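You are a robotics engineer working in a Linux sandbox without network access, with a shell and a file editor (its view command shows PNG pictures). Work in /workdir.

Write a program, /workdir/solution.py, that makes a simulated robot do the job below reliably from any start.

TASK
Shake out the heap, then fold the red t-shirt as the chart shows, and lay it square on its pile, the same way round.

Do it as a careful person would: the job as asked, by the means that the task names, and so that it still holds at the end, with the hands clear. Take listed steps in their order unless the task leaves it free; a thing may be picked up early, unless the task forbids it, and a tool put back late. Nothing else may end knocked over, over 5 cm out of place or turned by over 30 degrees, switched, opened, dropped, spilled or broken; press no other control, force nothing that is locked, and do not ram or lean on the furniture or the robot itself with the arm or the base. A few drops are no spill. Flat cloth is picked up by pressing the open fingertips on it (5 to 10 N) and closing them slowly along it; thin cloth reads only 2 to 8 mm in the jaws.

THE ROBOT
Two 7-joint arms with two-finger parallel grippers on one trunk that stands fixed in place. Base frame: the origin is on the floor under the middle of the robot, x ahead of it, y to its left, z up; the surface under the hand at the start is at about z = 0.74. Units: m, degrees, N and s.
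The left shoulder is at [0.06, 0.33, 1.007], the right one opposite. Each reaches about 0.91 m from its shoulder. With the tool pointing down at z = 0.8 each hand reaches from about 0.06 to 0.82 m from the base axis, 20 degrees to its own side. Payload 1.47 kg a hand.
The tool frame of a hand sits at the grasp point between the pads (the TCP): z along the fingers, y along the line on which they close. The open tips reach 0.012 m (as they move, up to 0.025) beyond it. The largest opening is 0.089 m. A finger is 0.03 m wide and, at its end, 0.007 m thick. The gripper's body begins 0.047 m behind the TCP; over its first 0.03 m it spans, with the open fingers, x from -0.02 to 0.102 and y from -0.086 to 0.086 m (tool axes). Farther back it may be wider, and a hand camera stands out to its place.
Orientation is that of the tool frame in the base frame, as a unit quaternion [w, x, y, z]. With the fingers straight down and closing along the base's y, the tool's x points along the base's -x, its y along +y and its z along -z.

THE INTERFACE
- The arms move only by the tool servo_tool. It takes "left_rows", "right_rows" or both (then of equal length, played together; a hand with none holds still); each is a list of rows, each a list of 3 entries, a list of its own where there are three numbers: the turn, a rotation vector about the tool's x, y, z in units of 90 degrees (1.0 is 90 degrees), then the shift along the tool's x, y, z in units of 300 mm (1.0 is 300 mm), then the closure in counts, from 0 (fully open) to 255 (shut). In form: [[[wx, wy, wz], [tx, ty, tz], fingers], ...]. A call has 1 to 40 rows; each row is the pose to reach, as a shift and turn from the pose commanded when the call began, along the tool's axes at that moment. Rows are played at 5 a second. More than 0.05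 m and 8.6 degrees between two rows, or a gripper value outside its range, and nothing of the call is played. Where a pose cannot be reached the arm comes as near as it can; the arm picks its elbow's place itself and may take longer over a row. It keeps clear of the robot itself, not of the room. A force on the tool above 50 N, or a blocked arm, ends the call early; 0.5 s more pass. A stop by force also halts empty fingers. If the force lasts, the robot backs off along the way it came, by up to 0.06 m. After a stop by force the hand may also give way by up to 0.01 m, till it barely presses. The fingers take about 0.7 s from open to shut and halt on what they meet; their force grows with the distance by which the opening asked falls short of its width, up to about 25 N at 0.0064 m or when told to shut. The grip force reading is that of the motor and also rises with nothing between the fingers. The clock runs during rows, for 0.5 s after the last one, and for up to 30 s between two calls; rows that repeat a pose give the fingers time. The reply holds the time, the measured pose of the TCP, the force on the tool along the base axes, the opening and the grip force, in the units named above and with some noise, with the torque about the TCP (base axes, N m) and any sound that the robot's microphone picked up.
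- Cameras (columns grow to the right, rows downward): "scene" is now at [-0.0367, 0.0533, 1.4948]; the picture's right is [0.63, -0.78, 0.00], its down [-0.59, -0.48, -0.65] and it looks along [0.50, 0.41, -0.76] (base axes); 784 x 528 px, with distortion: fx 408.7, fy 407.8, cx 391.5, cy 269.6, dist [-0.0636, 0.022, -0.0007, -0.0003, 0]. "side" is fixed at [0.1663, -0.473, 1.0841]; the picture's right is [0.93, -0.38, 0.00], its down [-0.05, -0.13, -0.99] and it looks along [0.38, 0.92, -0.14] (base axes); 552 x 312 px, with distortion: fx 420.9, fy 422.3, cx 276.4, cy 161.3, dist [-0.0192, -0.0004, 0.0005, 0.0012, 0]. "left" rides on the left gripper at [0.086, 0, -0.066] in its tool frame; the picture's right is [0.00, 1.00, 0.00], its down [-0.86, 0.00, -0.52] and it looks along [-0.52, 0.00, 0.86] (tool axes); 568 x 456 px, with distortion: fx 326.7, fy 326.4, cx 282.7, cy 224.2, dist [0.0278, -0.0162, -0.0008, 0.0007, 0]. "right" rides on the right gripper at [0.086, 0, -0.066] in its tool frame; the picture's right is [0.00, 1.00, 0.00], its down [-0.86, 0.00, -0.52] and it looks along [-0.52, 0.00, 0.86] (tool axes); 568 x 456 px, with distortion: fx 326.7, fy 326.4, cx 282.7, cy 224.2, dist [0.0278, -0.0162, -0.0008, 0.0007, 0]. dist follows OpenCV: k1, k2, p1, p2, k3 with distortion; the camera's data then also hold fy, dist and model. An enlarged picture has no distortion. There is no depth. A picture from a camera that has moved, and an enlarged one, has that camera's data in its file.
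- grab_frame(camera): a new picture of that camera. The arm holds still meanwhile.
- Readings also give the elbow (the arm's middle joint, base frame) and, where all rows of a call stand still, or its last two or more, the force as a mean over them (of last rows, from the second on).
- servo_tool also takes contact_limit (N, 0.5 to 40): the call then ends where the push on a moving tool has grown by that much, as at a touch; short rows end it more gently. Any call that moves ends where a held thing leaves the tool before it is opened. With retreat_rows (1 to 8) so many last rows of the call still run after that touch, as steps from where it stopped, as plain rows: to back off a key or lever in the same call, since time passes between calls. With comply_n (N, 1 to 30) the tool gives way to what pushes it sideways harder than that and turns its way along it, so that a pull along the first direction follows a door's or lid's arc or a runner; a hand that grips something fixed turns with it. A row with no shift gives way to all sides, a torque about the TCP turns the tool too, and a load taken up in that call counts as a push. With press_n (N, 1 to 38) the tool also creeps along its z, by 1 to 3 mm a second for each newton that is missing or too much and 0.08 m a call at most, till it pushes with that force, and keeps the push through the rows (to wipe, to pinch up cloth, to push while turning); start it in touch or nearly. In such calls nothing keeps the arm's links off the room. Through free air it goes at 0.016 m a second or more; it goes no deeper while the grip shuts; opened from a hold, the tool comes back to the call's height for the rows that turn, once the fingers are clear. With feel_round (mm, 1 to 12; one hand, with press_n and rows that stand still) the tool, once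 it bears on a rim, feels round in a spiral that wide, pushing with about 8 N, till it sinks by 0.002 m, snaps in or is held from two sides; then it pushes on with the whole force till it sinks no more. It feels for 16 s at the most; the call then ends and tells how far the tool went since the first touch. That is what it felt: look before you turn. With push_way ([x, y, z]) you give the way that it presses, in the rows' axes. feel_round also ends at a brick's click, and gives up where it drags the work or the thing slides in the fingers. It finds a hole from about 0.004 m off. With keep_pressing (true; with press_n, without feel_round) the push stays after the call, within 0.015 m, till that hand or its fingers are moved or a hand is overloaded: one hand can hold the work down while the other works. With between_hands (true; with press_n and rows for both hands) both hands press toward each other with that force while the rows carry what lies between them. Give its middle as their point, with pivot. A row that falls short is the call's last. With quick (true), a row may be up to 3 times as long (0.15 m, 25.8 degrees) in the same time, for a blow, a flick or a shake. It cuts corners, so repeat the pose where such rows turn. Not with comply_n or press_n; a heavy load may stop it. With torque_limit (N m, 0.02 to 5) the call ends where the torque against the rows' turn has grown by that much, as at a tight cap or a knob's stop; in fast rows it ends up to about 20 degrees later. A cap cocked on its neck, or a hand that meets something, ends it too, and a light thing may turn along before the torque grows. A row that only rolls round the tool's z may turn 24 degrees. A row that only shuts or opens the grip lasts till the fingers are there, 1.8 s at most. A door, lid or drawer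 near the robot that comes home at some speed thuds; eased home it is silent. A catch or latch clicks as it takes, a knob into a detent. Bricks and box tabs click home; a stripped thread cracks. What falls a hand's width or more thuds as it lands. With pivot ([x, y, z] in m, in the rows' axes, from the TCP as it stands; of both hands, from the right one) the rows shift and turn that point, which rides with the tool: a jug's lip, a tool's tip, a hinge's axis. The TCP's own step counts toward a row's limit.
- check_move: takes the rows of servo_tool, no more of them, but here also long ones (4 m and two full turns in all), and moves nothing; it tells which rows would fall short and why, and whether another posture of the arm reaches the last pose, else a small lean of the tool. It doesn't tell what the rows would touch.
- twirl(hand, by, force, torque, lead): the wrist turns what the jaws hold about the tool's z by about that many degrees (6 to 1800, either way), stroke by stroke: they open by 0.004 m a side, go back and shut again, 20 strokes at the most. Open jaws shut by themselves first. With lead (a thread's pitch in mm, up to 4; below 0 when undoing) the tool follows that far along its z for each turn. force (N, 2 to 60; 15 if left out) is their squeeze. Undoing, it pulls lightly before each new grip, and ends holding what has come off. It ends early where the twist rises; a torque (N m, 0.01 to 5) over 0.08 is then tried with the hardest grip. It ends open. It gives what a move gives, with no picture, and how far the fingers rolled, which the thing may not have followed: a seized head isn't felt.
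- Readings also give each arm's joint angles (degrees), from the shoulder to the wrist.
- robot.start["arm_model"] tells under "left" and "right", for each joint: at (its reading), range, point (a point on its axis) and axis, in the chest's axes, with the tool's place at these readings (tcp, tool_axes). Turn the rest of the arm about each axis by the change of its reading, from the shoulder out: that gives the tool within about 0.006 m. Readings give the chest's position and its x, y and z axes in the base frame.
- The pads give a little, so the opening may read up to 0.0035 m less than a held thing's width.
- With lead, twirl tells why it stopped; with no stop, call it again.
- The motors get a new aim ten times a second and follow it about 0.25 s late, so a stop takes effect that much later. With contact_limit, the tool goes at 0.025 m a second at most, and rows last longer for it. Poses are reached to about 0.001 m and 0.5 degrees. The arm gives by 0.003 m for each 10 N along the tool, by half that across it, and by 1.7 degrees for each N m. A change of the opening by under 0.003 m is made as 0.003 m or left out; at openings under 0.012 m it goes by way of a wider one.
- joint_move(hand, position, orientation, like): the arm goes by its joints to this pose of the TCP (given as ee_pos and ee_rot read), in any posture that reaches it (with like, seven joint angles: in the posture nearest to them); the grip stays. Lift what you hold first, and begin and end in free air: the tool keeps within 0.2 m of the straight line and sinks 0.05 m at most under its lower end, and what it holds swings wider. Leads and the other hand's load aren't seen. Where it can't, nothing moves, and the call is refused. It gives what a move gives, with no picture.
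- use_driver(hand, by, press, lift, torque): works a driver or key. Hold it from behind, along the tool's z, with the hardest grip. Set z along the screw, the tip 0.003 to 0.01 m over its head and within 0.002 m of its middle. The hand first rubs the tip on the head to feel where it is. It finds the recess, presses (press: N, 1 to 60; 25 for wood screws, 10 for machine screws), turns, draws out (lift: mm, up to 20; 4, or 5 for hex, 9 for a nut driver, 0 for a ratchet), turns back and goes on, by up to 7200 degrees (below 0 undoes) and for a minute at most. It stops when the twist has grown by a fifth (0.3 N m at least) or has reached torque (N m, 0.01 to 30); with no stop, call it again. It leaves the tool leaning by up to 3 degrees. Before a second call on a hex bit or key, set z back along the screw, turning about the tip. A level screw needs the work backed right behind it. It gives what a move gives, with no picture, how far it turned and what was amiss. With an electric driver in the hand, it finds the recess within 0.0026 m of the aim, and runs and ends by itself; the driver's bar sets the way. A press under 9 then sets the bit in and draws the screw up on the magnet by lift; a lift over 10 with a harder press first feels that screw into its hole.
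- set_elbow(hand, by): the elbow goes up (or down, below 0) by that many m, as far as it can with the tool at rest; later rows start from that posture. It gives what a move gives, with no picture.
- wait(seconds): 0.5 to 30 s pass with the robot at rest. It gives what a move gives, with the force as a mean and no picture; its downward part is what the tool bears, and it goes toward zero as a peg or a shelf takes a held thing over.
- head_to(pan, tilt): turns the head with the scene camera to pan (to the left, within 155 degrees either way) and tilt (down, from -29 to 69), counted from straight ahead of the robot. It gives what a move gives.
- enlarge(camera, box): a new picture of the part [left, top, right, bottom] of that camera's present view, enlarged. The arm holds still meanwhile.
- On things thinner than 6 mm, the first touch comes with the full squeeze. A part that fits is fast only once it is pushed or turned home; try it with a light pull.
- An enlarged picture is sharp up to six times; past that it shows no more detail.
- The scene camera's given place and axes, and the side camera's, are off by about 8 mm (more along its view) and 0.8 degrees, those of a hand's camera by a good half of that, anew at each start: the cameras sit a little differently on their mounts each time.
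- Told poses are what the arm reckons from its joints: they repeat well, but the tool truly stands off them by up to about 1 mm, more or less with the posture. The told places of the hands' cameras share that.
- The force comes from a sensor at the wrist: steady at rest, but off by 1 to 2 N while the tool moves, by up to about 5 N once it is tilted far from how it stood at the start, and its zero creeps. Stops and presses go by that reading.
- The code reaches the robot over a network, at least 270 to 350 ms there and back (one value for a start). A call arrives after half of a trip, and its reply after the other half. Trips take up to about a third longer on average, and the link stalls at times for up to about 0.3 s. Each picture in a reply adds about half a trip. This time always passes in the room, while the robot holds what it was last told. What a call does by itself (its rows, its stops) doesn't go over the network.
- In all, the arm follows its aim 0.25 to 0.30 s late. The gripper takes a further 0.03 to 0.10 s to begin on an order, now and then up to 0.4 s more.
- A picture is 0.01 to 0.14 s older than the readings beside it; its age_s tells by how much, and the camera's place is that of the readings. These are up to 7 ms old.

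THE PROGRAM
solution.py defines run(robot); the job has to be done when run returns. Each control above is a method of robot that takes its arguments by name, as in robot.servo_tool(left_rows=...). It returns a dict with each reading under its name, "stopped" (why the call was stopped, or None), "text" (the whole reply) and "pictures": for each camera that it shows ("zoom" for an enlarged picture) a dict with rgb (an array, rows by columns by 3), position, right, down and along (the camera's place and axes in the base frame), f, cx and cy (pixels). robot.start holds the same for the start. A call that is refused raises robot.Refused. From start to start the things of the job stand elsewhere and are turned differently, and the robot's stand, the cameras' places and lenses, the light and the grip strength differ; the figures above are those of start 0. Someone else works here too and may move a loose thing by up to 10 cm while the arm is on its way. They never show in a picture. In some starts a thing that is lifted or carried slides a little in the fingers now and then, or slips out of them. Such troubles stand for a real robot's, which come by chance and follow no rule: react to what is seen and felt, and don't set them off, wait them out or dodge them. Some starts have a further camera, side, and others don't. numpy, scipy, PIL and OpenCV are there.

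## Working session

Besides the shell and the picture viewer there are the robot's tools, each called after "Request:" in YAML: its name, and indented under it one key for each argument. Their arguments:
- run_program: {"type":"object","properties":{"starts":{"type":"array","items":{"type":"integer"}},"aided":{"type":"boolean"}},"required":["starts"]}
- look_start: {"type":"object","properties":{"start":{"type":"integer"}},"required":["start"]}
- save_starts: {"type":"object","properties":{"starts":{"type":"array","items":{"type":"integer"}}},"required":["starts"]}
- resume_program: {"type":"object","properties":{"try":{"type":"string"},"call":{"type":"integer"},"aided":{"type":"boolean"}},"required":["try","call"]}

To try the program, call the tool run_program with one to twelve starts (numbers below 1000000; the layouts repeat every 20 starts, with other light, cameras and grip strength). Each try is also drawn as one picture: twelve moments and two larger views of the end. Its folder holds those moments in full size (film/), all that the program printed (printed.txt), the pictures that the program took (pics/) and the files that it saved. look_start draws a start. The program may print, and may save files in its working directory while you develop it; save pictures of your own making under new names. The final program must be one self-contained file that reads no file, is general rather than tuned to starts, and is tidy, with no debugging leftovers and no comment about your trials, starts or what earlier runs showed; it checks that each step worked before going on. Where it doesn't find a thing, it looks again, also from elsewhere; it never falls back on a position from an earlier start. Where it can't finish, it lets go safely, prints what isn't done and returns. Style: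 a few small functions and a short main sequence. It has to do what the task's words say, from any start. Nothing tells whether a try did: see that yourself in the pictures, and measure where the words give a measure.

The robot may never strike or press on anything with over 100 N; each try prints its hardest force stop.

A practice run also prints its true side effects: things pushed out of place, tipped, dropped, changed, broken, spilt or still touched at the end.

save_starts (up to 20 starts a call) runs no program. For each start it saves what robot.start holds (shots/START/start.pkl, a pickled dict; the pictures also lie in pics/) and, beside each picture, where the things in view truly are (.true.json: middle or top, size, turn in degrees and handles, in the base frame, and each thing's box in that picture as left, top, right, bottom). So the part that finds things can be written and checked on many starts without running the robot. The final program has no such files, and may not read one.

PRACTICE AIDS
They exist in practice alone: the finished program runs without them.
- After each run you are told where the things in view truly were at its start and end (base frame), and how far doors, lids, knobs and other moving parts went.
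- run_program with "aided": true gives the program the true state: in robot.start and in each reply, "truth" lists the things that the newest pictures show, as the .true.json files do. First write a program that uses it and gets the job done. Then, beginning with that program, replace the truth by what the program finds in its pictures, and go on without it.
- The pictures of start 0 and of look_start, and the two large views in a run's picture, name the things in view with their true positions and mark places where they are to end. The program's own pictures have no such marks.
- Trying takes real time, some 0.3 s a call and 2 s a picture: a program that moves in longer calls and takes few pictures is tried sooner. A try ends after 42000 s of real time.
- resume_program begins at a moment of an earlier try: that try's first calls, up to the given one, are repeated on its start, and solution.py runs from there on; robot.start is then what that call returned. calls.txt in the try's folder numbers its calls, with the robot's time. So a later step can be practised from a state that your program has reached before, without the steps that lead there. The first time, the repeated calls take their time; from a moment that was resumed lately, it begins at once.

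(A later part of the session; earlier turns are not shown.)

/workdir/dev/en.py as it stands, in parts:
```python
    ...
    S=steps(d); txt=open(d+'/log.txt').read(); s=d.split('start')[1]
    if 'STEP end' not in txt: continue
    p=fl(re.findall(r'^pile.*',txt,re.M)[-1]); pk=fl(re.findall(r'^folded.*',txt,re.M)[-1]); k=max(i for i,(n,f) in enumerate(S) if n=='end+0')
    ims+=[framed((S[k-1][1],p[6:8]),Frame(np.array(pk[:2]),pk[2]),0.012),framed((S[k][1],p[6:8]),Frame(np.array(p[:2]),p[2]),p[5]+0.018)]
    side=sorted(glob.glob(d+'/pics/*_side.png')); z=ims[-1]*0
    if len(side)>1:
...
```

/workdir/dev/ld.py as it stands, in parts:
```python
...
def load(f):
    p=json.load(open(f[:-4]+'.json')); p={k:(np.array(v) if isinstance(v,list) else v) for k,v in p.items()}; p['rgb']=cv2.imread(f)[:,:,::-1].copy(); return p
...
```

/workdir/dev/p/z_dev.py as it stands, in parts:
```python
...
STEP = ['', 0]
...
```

View /workdir/dev/m1.png

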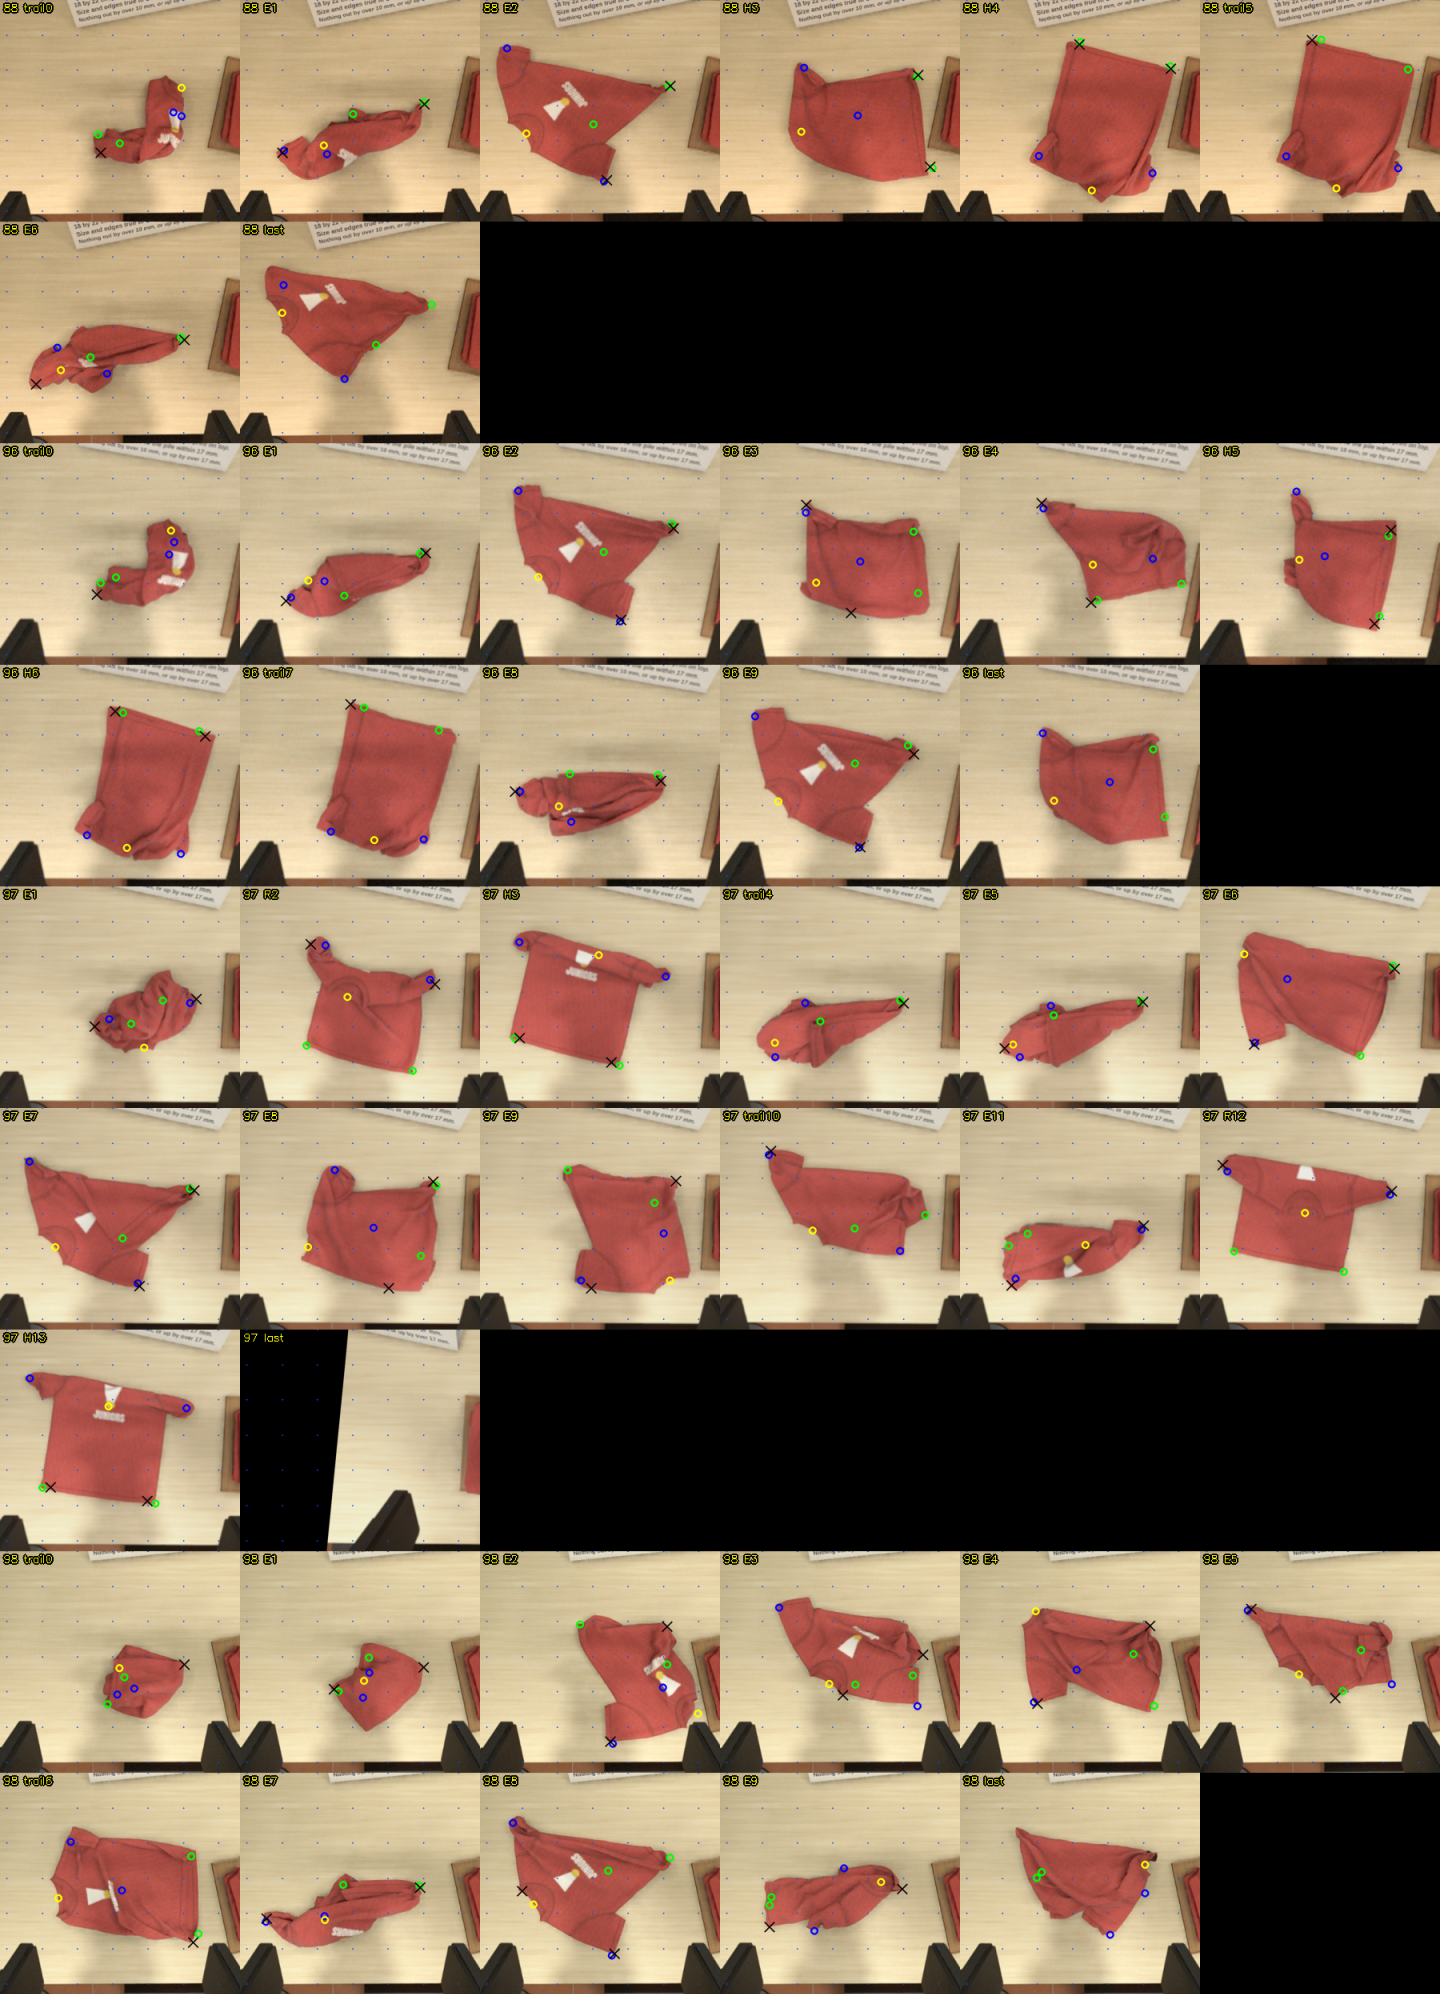

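```bash
cd /workdir; python3 - <<'EOF'
s=open('dev/en.py').read()
s=s.replace("""    if 'STEP end' not in txt: continue
""","""    if 'STEP end' not in txt: continue
    cut=txt.find('STEP',txt.rindex('STEP end')+8); txt=txt[:cut] if cut>0 else txt
    if 'truth' in txt: txt=txt[:txt.rindex('on pile')]
""")
open('dev/en.py','w').write(s)
EOF
python3 dev/en.py 016 | cut -c1-220; python3 - <<'EOF'
import json,glob
for i in (0,7,13):
    t=json.load(open(f'/workdir/shots/{i}/pics/000_scene.true.json')); print([ (q['name'],q.get('centre'),q.get('size')) for q in t['things'] if 'shirt' not in q['name']])
EOF
for r in 010 011 012 015; do for d in runs/${r}_start*; do n=$(grep -c "^STEP lay_by_hem" $d/log.txt); [ $n -gt 1 ] && echo $d $(grep "^place" $d/log.txt | sed 's/.*lack body//'); done; done 2>/dev/null
```

```text
81 top 0.822 centre [-2.  1.] corners [[-99, 89], [-95, -83], [111, -85], [111, 88]] packet [0.207, 0.173, 0.008, 0.003, 0.988] pile err [2. 0.] -0.5
84 top 0.831 centre [-11.   5.] corners [[-102, 90], [-100, -85], [107, -92], [105, 91]] packet [0.21, 0.182, 0.007, 0.008, 0.984] pile err [2. 2.] -1.2
85 top 0.83 centre [-26.   6.] corners [[-120, 85], [-110, -81], [102, -75], [82, 100]] packet [0.213, 0.172, 0.009, 0.002, 0.991] pile err [2. 4.] -0.3
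87 top 0.822 centre [-4.  2.] corners [[-90, 97], [-105, -83], [103, -89], [112, 86]] packet [0.206, 0.177, 0.007, 0.006, 0.979] pile err [2. 1.] -0.9
88 top 0.826 centre [-10.  -1.] corners [[-106, -81], [105, -89], [109, 91], [-105, 85]] packet [0.211, 0.173, 0.007, 0.002, 0.985] pile err [1. 1.] 0.1
89 top 0.827 centre [-6.  3.] corners [[-97, 95], [-104, -86], [115, -79], [108, 95]] packet [0.218, 0.185, 0.01, 0.004, 0.978] pile err [3. 3.] -1.1
91 top 0.832 centre [-10.   0.] corners [[-105, -73], [94, -90], [108, 87], [-95, 104]] packet [0.208, 0.187, 0.01, 0.003, 0.986] pile err [2. 2.] -0.9
92 top 0.831 centre [-16.   1.] corners [[-116, 81], [-104, -82], [114, -79], [101, 109]] packet [0.21, 0.176, 0.007, 0.003, 0.981] pile err [1. 0.] -0.1
94 top 0.827 centre [-6.  2.] corners [[-99, 91], [-103, -82], [103, -80], [107, 81]] packet [0.212, 0.174, 0.007, 0.003, 0.969] pile err [2. 1.] -0.5
96 top 0.832 centre [-4.  6.] corners [[-95, -86], [97, -85], [95, 104], [-98, 94]] packet [0.204, 0.186, 0.008, 0.007, 0.969] pile err [1. 1.] -0.5
97 top 0.826 centre [-13.  -2.] corners [[-106, -85], [96, -96], [113, 75], [-110, 84]] packet [0.211, 0.178, 0.009, 0.002, 0.982] pile err [-0.  2.] -0.7
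[]
[]
[]
runs/012_start21 0.006 sleeves 0.021 cover 0.978
runs/012_start25
runs/012_start33 0.014 sleeves 0.025 cover 0.966 0.049 sleeves 0.087 cover 0.801 0.048 sleeves 0.089 cover 0.808 0.051 sleeves 0.095 cover 0.795
```

View /workdir/dev/m1.png

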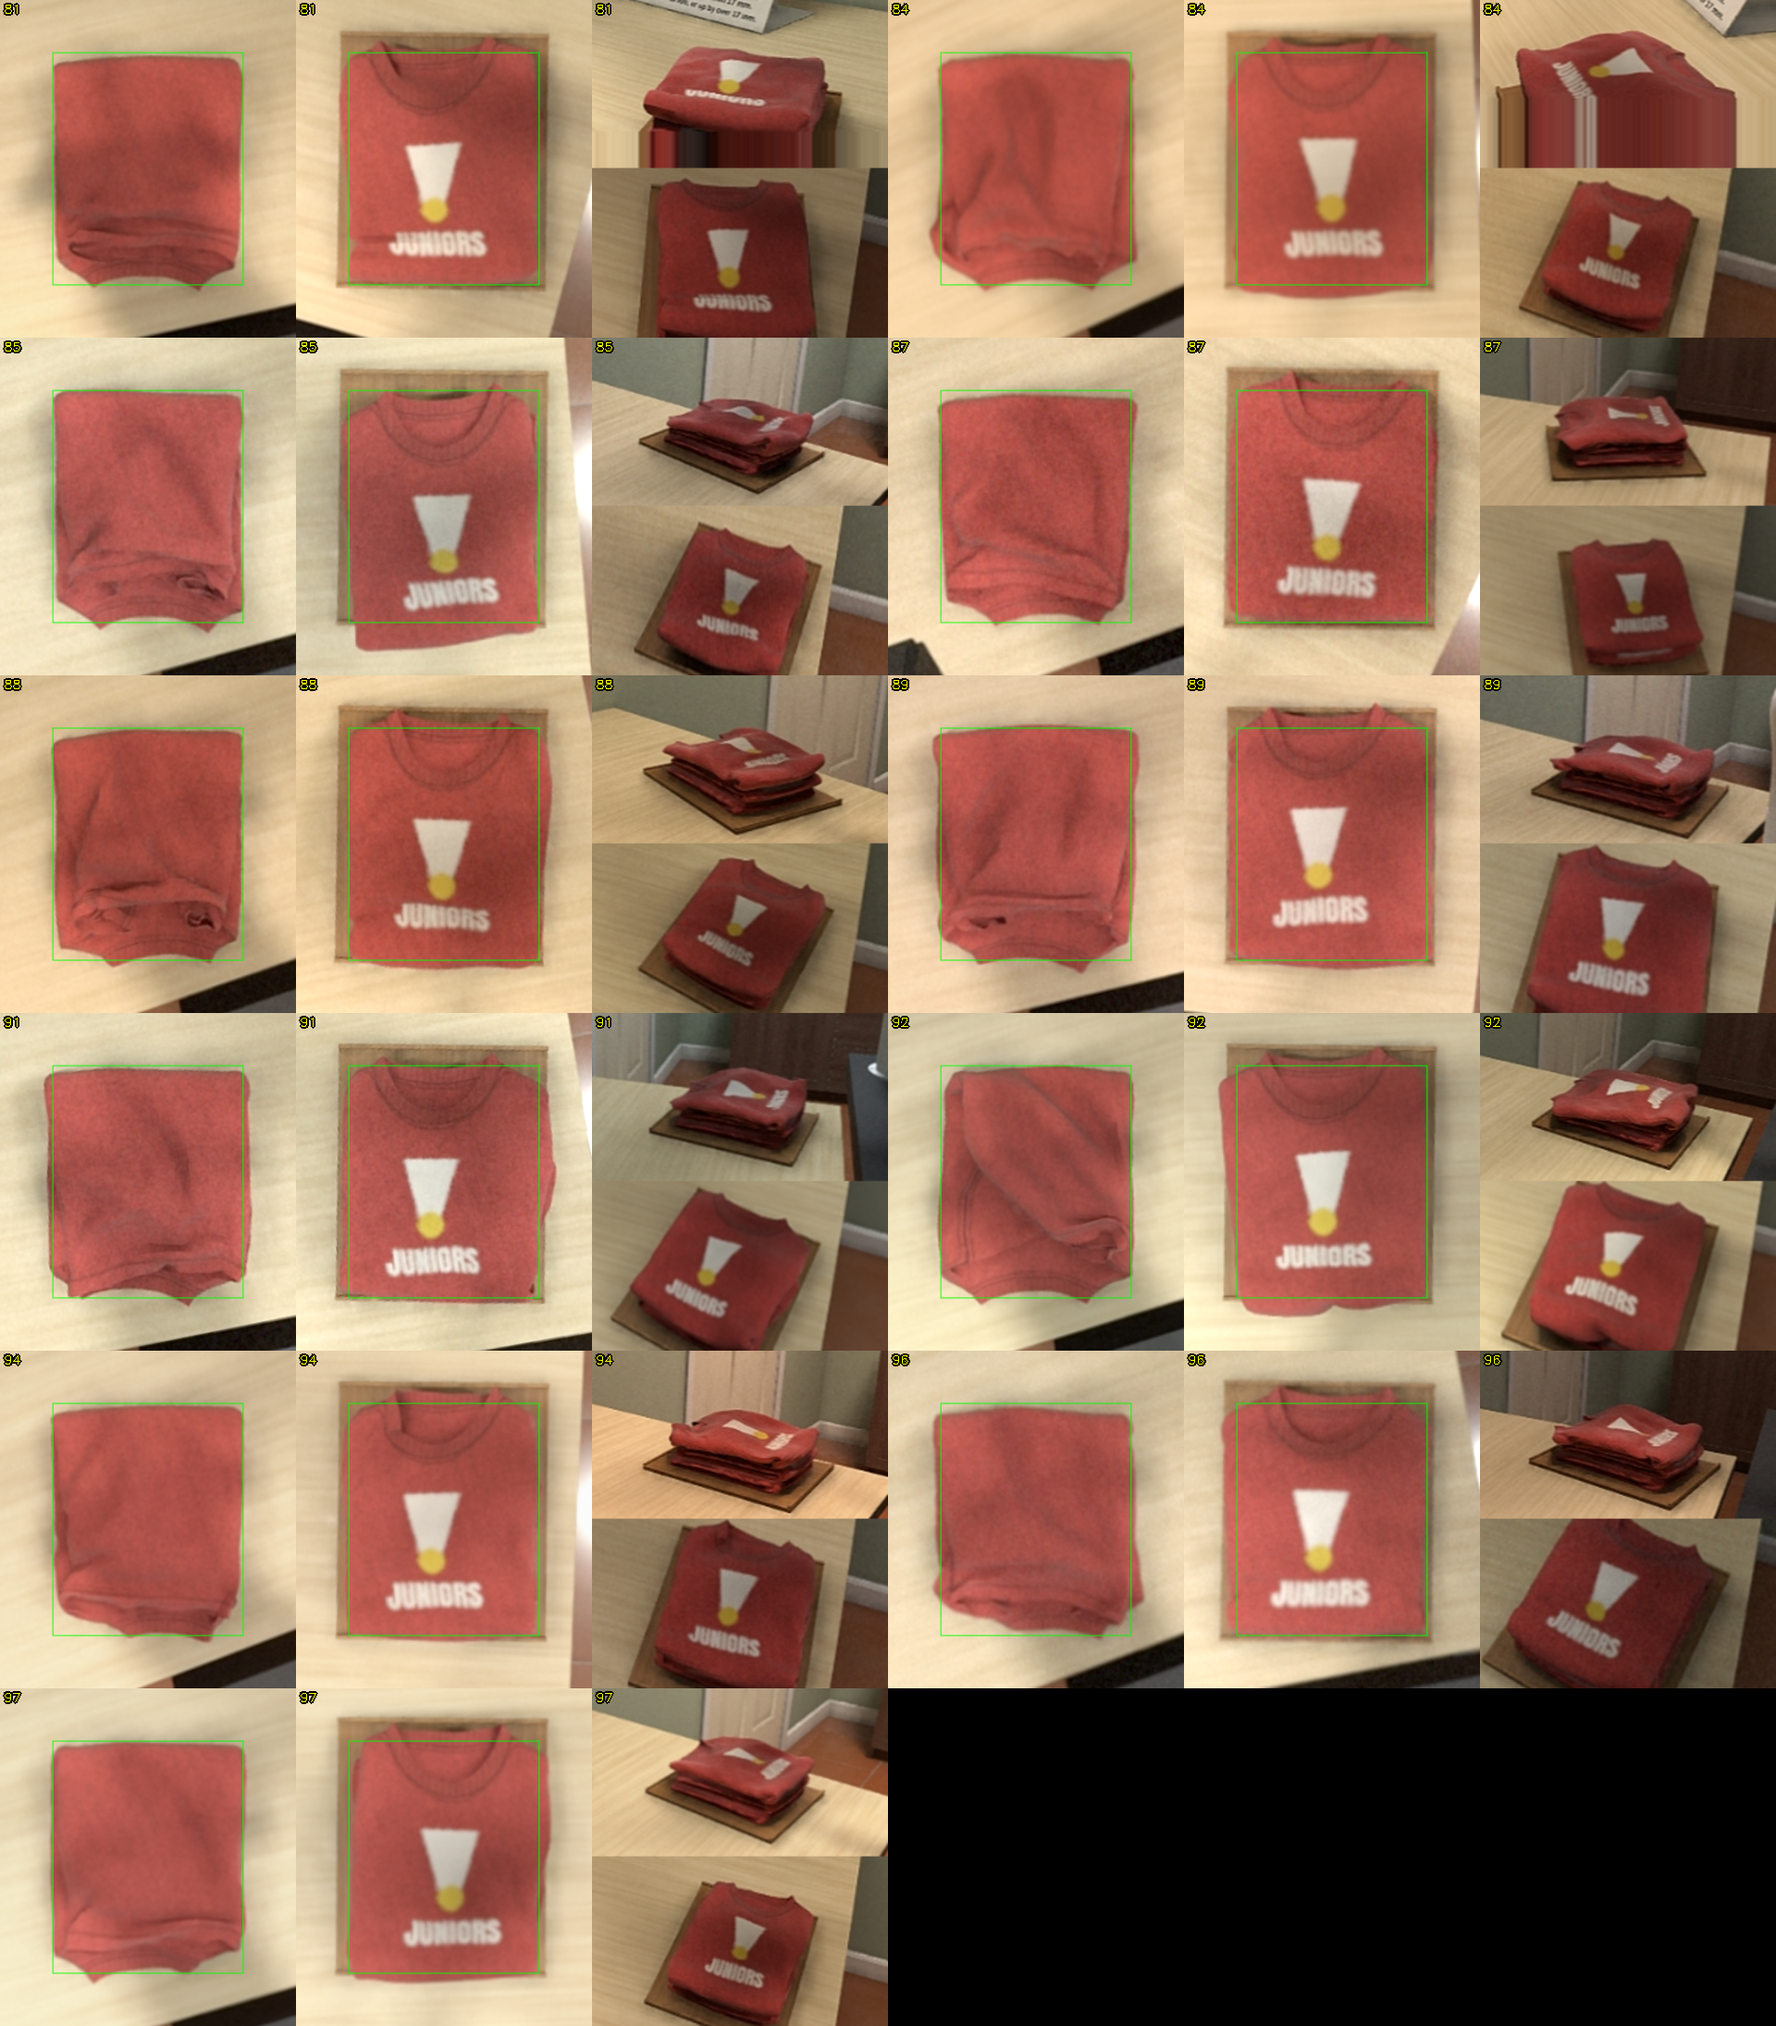

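```bash
cd /workdir; for s in 85 81 87; do echo == $s; sed -n '/^STEP turn$/,/^on pile/p' runs/016_start$s/log.txt | sed 's/ q\[[^]]*\]//g' | cut -c1-210 | grep -v "^PIC\|truth pile"; done; ls runs/016_start85/film
```

```text
== 85
STEP turn
spots [array([0.107, 0.063]), array([ 0.104, -0.062])]
  t188.3 r3272 n12 {'quick': True} |l [0.451 0.463 0.769] e2 F[-0.2, -0.3, 0.4] o0.0444 |r [0.414 0.341 0.766] e4 F[0.4, -0.3, -0.1] o0.0444
  t189.6 r3318 n2  |l [0.453 0.461 0.754] e1 F[0.2, 0.1, 1.1] o0.0444 |r [0.417 0.342 0.755] e0 F[0.4, -0.5, 0.4] o0.0448
  t190.8 r3363 n2  |l [0.453 0.461 0.753] e1 F[0.5, 0.4, 1.2] o0.0444 |r [0.417 0.343 0.753] e1 F[0.3, -0.5, 0.3] o0.0448
  t192.1 r3410 n2  |l [0.453 0.461 0.75 ] e0 F[0.4, -0.1, 1.0] o0.0444 |r [0.417 0.343 0.751] e1 F[-0.1, -0.3, 0.8] o0.0448
  t193.3 r3457 n2  |l [0.453 0.461 0.749] e2 F[-0.3, -0.7, 4.1] o0.0444 |r [0.417 0.343 0.75 ] e2 F[-0.2, -1.1, 2.8] o0.0448
  t195.0 r3533 n4  |l [0.434 0.467 0.752] e2 F[1.0, -1.0, 4.2] o0.008 |r [0.396 0.349 0.752] e2 F[1.5, 0.5, 2.3] o0.0084
packet held [0.071 0.001] hang 0.18642664250790658 track Frame(origin=array([0.386, 0.049]), angle=np.float64(-2.9025582432732904))
  t201.3 r3869 n23  |l [0.587 0.102 1.036] e1 F[0.2, -0.7, -0.2] o0.0076 |r [ 0.579 -0.024  1.036] e1 F[0.5, 0.4, -0.4] o0.008
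  t205.3 r4134 n12  |l [0.391 0.11  0.829] e2 F[-0.5, -0.2, 0.6] o0.0076 |r [ 0.383 -0.015  0.829] e1 F[0.5, 0.2, 0.2] o0.008
  t206.6 r4213 n2  |l [0.39  0.11  0.824] e2 F[0.0, -0.5, 0.6] o0.0076 |r [ 0.383 -0.015  0.825] e1 F[0.4, 0.3, 0.3] o0.008
  t207.9 r4283 n2  |l [0.391 0.11  0.822] e2 F[0.2, -0.5, 1.2] o0.0076 |r [ 0.383 -0.015  0.822] e1 F[0.6, 0.1, 0.3] o0.008
  t209.2 r4344 n2  |l [0.391 0.11  0.819] e2 F[0.0, -0.7, 1.0] o0.0076 |r [ 0.383 -0.015  0.82 ] e1 F[0.3, 0.4, 0.7] o0.008
  t210.6 r4420 n2  |l [0.39  0.11  0.817] e1 F[-0.1, -0.9, 1.4] o0.0076 |r [ 0.382 -0.015  0.817] e1 F[0.3, 0.8, 0.5] o0.008
  t211.8 r4496 n2  |l [0.39  0.11  0.815] e1 F[-0.5, -1.0, 2.0] o0.0076 |r [ 0.383 -0.015  0.815] e1 F[0.0, 0.5, 1.0] o0.008
  t213.1 r4624 n2  |l [0.39  0.11  0.813] e2 F[-0.5, -1.5, 1.8] o0.0076 |r [ 0.382 -0.015  0.812] e1 F[0.3, 0.3, 1.1] o0.008
  t214.3 r4704 n2  |l [0.39  0.109 0.811] e2 F[-0.4, -0.9, 2.7] o0.0076 |r [ 0.382 -0.015  0.811] e2 F[0.3, 0.5, 1.0] o0.008
  t215.6 r4784 n2  |l [0.39  0.109 0.809] e2 F[-0.5, -1.5, 3.3] o0.0076 |r [ 0.383 -0.015  0.808] e1 F[0.0, 0.2, 2.3] o0.008
  t218.5 r4924 n9  |l [0.355 0.12  0.876] e1 F[0.5, -0.1, 0.5] o0.0396 |r [ 0.347 -0.022  0.875] e2 F[0.4, -0.4, 0.0] o0.04
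STEP end
  t220.9 r4933 n8 {'quick': True} |l [0.468 0.041 1.183] e2 F[0.1, 0.1, 0.4] o0.0888 |r [ 0.4   -0.219  1.07 ] e1 F[0.0, -0.4, -0.3] o0.0884
      truth [[0.484, 0.073, 0.796], [0.478, 0.002, 0.793], [0.456, 0.096, 0.806], [0.496, 0.044, 0.799]] neck [0.559, 0.037, 0.791] open 0.27 top 0.83 centre [0.429, 0.047, 0.805] corners [[0.341, 0.132, 0.816]
on pile edges [-0.128 -0.084  0.106  0.093] ball [-0.05   0.001] out 0.005
== 81
STEP turn
spots [array([0.1  , 0.063]), array([ 0.103, -0.064])]
  t186.9 r3132 n12 {'quick': True} |l [0.453 0.449 0.768] e1 F[0.2, 0.0, 0.1] o0.0452 |r [0.429 0.325 0.77 ] e1 F[0.0, -0.1, 0.1] o0.0449
  t188.2 r3169 n2  |l [0.452 0.451 0.755] e0 F[-0.1, -0.3, 0.2] o0.0452 |r [0.428 0.325 0.755] e1 F[0.0, -0.2, 0.4] o0.0449
  t189.4 r3210 n2  |l [0.453 0.451 0.752] e1 F[0.4, -0.4, 0.5] o0.0452 |r [0.428 0.325 0.753] e0 F[0.0, 0.0, 0.6] o0.0449
  t190.6 r3257 n2  |l [0.453 0.45  0.75 ] e1 F[0.1, -0.1, 0.9] o0.0452 |r [0.428 0.325 0.751] e1 F[0.0, -0.1, 1.8] o0.0449
  t191.9 r3307 n2  |l [0.453 0.451 0.749] e2 F[-0.6, -0.6, 4.2] o0.0452 |r [0.428 0.325 0.751] e2 F[-0.6, -1.0, 4.5] o0.0449
  t193.5 r3385 n4  |l [0.433 0.455 0.752] e2 F[1.3, -0.8, 3.0] o0.0085 |r [0.409 0.331 0.754] e4 F[1.0, -0.1, 3.7] o0.0081
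packet held [0.067 0.   ] hang 0.17943404320415257 track Frame(origin=array([0.329, 0.038]), angle=np.float64(14.174515335356546))
  t198.4 r3596 n20  |l [0.498 0.146 1.017] e1 F[0.5, -0.8, -0.7] o0.0075 |r [0.528 0.022 1.016] e2 F[-0.2, 0.8, 0.0] o0.0075
  t201.6 r3791 n12  |l [0.313 0.1   0.818] e0 F[0.7, -1.0, 0.3] o0.0075 |r [ 0.345 -0.025  0.818] e2 F[0.2, 0.8, -0.1] o0.0075
  t203.0 r3876 n2  |l [0.314 0.1   0.813] e1 F[0.3, -1.1, 0.8] o0.0075 |r [ 0.345 -0.024  0.813] e1 F[-0.2, 0.8, 0.8] o0.0075
  t204.2 r3950 n2  |l [0.314 0.1   0.81 ] e1 F[0.5, -0.7, 1.1] o0.0075 |r [ 0.345 -0.024  0.811] e1 F[-0.4, 0.4, 1.3] o0.0075
  t205.5 r4043 n2  |l [0.314 0.099 0.809] e2 F[0.2, -0.8, 1.5] o0.0075 |r [ 0.345 -0.024  0.809] e1 F[-0.4, 0.3, 1.9] o0.0075
  t206.7 r4156 n2  |l [0.314 0.1   0.806] e1 F[-0.1, -0.8, 3.4] o0.0075 |r [ 0.345 -0.024  0.808] e2 F[-0.9, 0.1, 3.4] o0.0075
  t209.5 r4274 n9  |l [0.278 0.099 0.875] e1 F[0.2, -0.2, -0.2] o0.0396 |r [ 0.312 -0.041  0.876] e2 F[0.0, -0.2, -0.1] o0.0396
STEP end
  t212.0 r4280 n8 {'quick': True} |l [0.404 0.055 1.184] e1 F[0.1, 0.2, -0.1] o0.0888 |r [ 0.4   -0.219  1.071] e1 F[0.3, 0.1, -0.1] o0.0888
      truth [[0.459, 0.104, 0.801], [0.481, 0.021, 0.795], [0.412, 0.095, 0.799], [0.441, 0.045, 0.812]] neck [0.502, 0.094, 0.789] open 0.28 top 0.822 centre [0.39, 0.055, 0.803] corners [[0.272, 0.113, 0.808]
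on pile edges [-0.106 -0.089  0.116  0.093] ball [-0.038  0.009] out 0.005
== 87
STEP turn
spots [array([0.099, 0.066]), array([ 0.101, -0.067])]
  t193.1 r2988 n13 {'quick': True} |l [0.452 0.499 0.768] e3 F[-0.2, 0.2, 0.3] o0.0448 |r [0.41  0.372 0.772] e3 F[-0.4, -0.1, -0.2] o0.0448
  t194.5 r3028 n2  |l [0.454 0.498 0.755] e1 F[-0.3, 0.8, 0.6] o0.0448 |r [0.413 0.372 0.756] e1 F[-0.3, 0.0, 0.0] o0.0448
  t195.7 r3066 n2  |l [0.454 0.497 0.752] e0 F[-0.3, 0.2, 0.1] o0.0448 |r [0.412 0.372 0.754] e1 F[-0.4, -0.1, 0.1] o0.0448
  t197.1 r3105 n2  |l [0.454 0.497 0.75 ] e0 F[-0.1, 0.4, 1.0] o0.0452 |r [0.413 0.372 0.752] e1 F[-0.4, 0.2, 1.4] o0.0448
  t198.3 r3151 n2  |l [0.455 0.497 0.749] e2 F[-0.9, -0.6, 4.3] o0.0452 |r [0.413 0.372 0.751] e3 F[-0.7, -0.3, 3.4] o0.0448
  t200.1 r3238 n4  |l [0.435 0.505 0.751] e1 F[0.9, -0.7, 3.0] o0.008 |r [0.392 0.378 0.753] e3 F[0.3, 0.4, 2.4] o0.0084
packet held [ 0.066 -0.001] hang 0.17557458855246147 track Frame(origin=array([0.398, 0.043]), angle=np.float64(25.216247178207254))
  t206.1 r3509 n22  |l [0.538 0.184 1.006] e1 F[0.2, -0.4, -0.4] o0.0076 |r [0.594 0.061 1.007] e1 F[-1.0, 0.6, -0.3] o0.008
  t209.2 r3697 n11  |l [0.369 0.106 0.811] e2 F[0.8, -0.1, 1.5] o0.0076 |r [ 0.427 -0.018  0.811] e1 F[-0.2, 1.6, 0.3] o0.008
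  t210.5 r3786 n2  |l [0.369 0.106 0.807] e2 F[-0.1, 0.3, 3.6] o0.0076 |r [ 0.427 -0.018  0.807] e1 F[-1.2, 0.7, 1.8] o0.008
  t211.8 r3878 n2  |l [0.37  0.106 0.805] e2 F[-1.3, 0.3, 5.5] o0.0076 |r [ 0.427 -0.018  0.805] e1 F[-1.8, 0.7, 3.4] o0.008
  t216.3 r4110 n9  |l [0.335 0.097 0.874] e1 F[0.2, 0.3, 0.3] o0.0396 |r [ 0.398 -0.041  0.875] e1 F[-0.6, 0.6, -0.1] o0.04
STEP end
  t218.9 r4117 n9 {'quick': True} |l [0.466 0.073 1.185] e1 F[0.0, 0.2, 0.3] o0.0888 |r [ 0.399 -0.219  1.07 ] e1 F[-0.4, 0.1, -0.4] o0.0888
      truth [[0.48, 0.164, 0.804], [0.553, 0.052, 0.794], [0.455, 0.115, 0.806], [0.496, 0.063, 0.813]] neck [0.566, 0.114, 0.786] open 0.29 top 0.822 centre [0.452, 0.071, 0.803] corners [[0.332, 0.117, 0.807]
on pile edges [-0.106 -0.095  0.118  0.094] ball [-0.037  0.004] out 0.005
00_0s.png
01_25s.png
02_52s.png
03_79s.png
04_104s.png
05_135s.png
06_173s.png
07_218s.png
08_264s.png
09_330s.png
10_413s.png
11_497s.png
```

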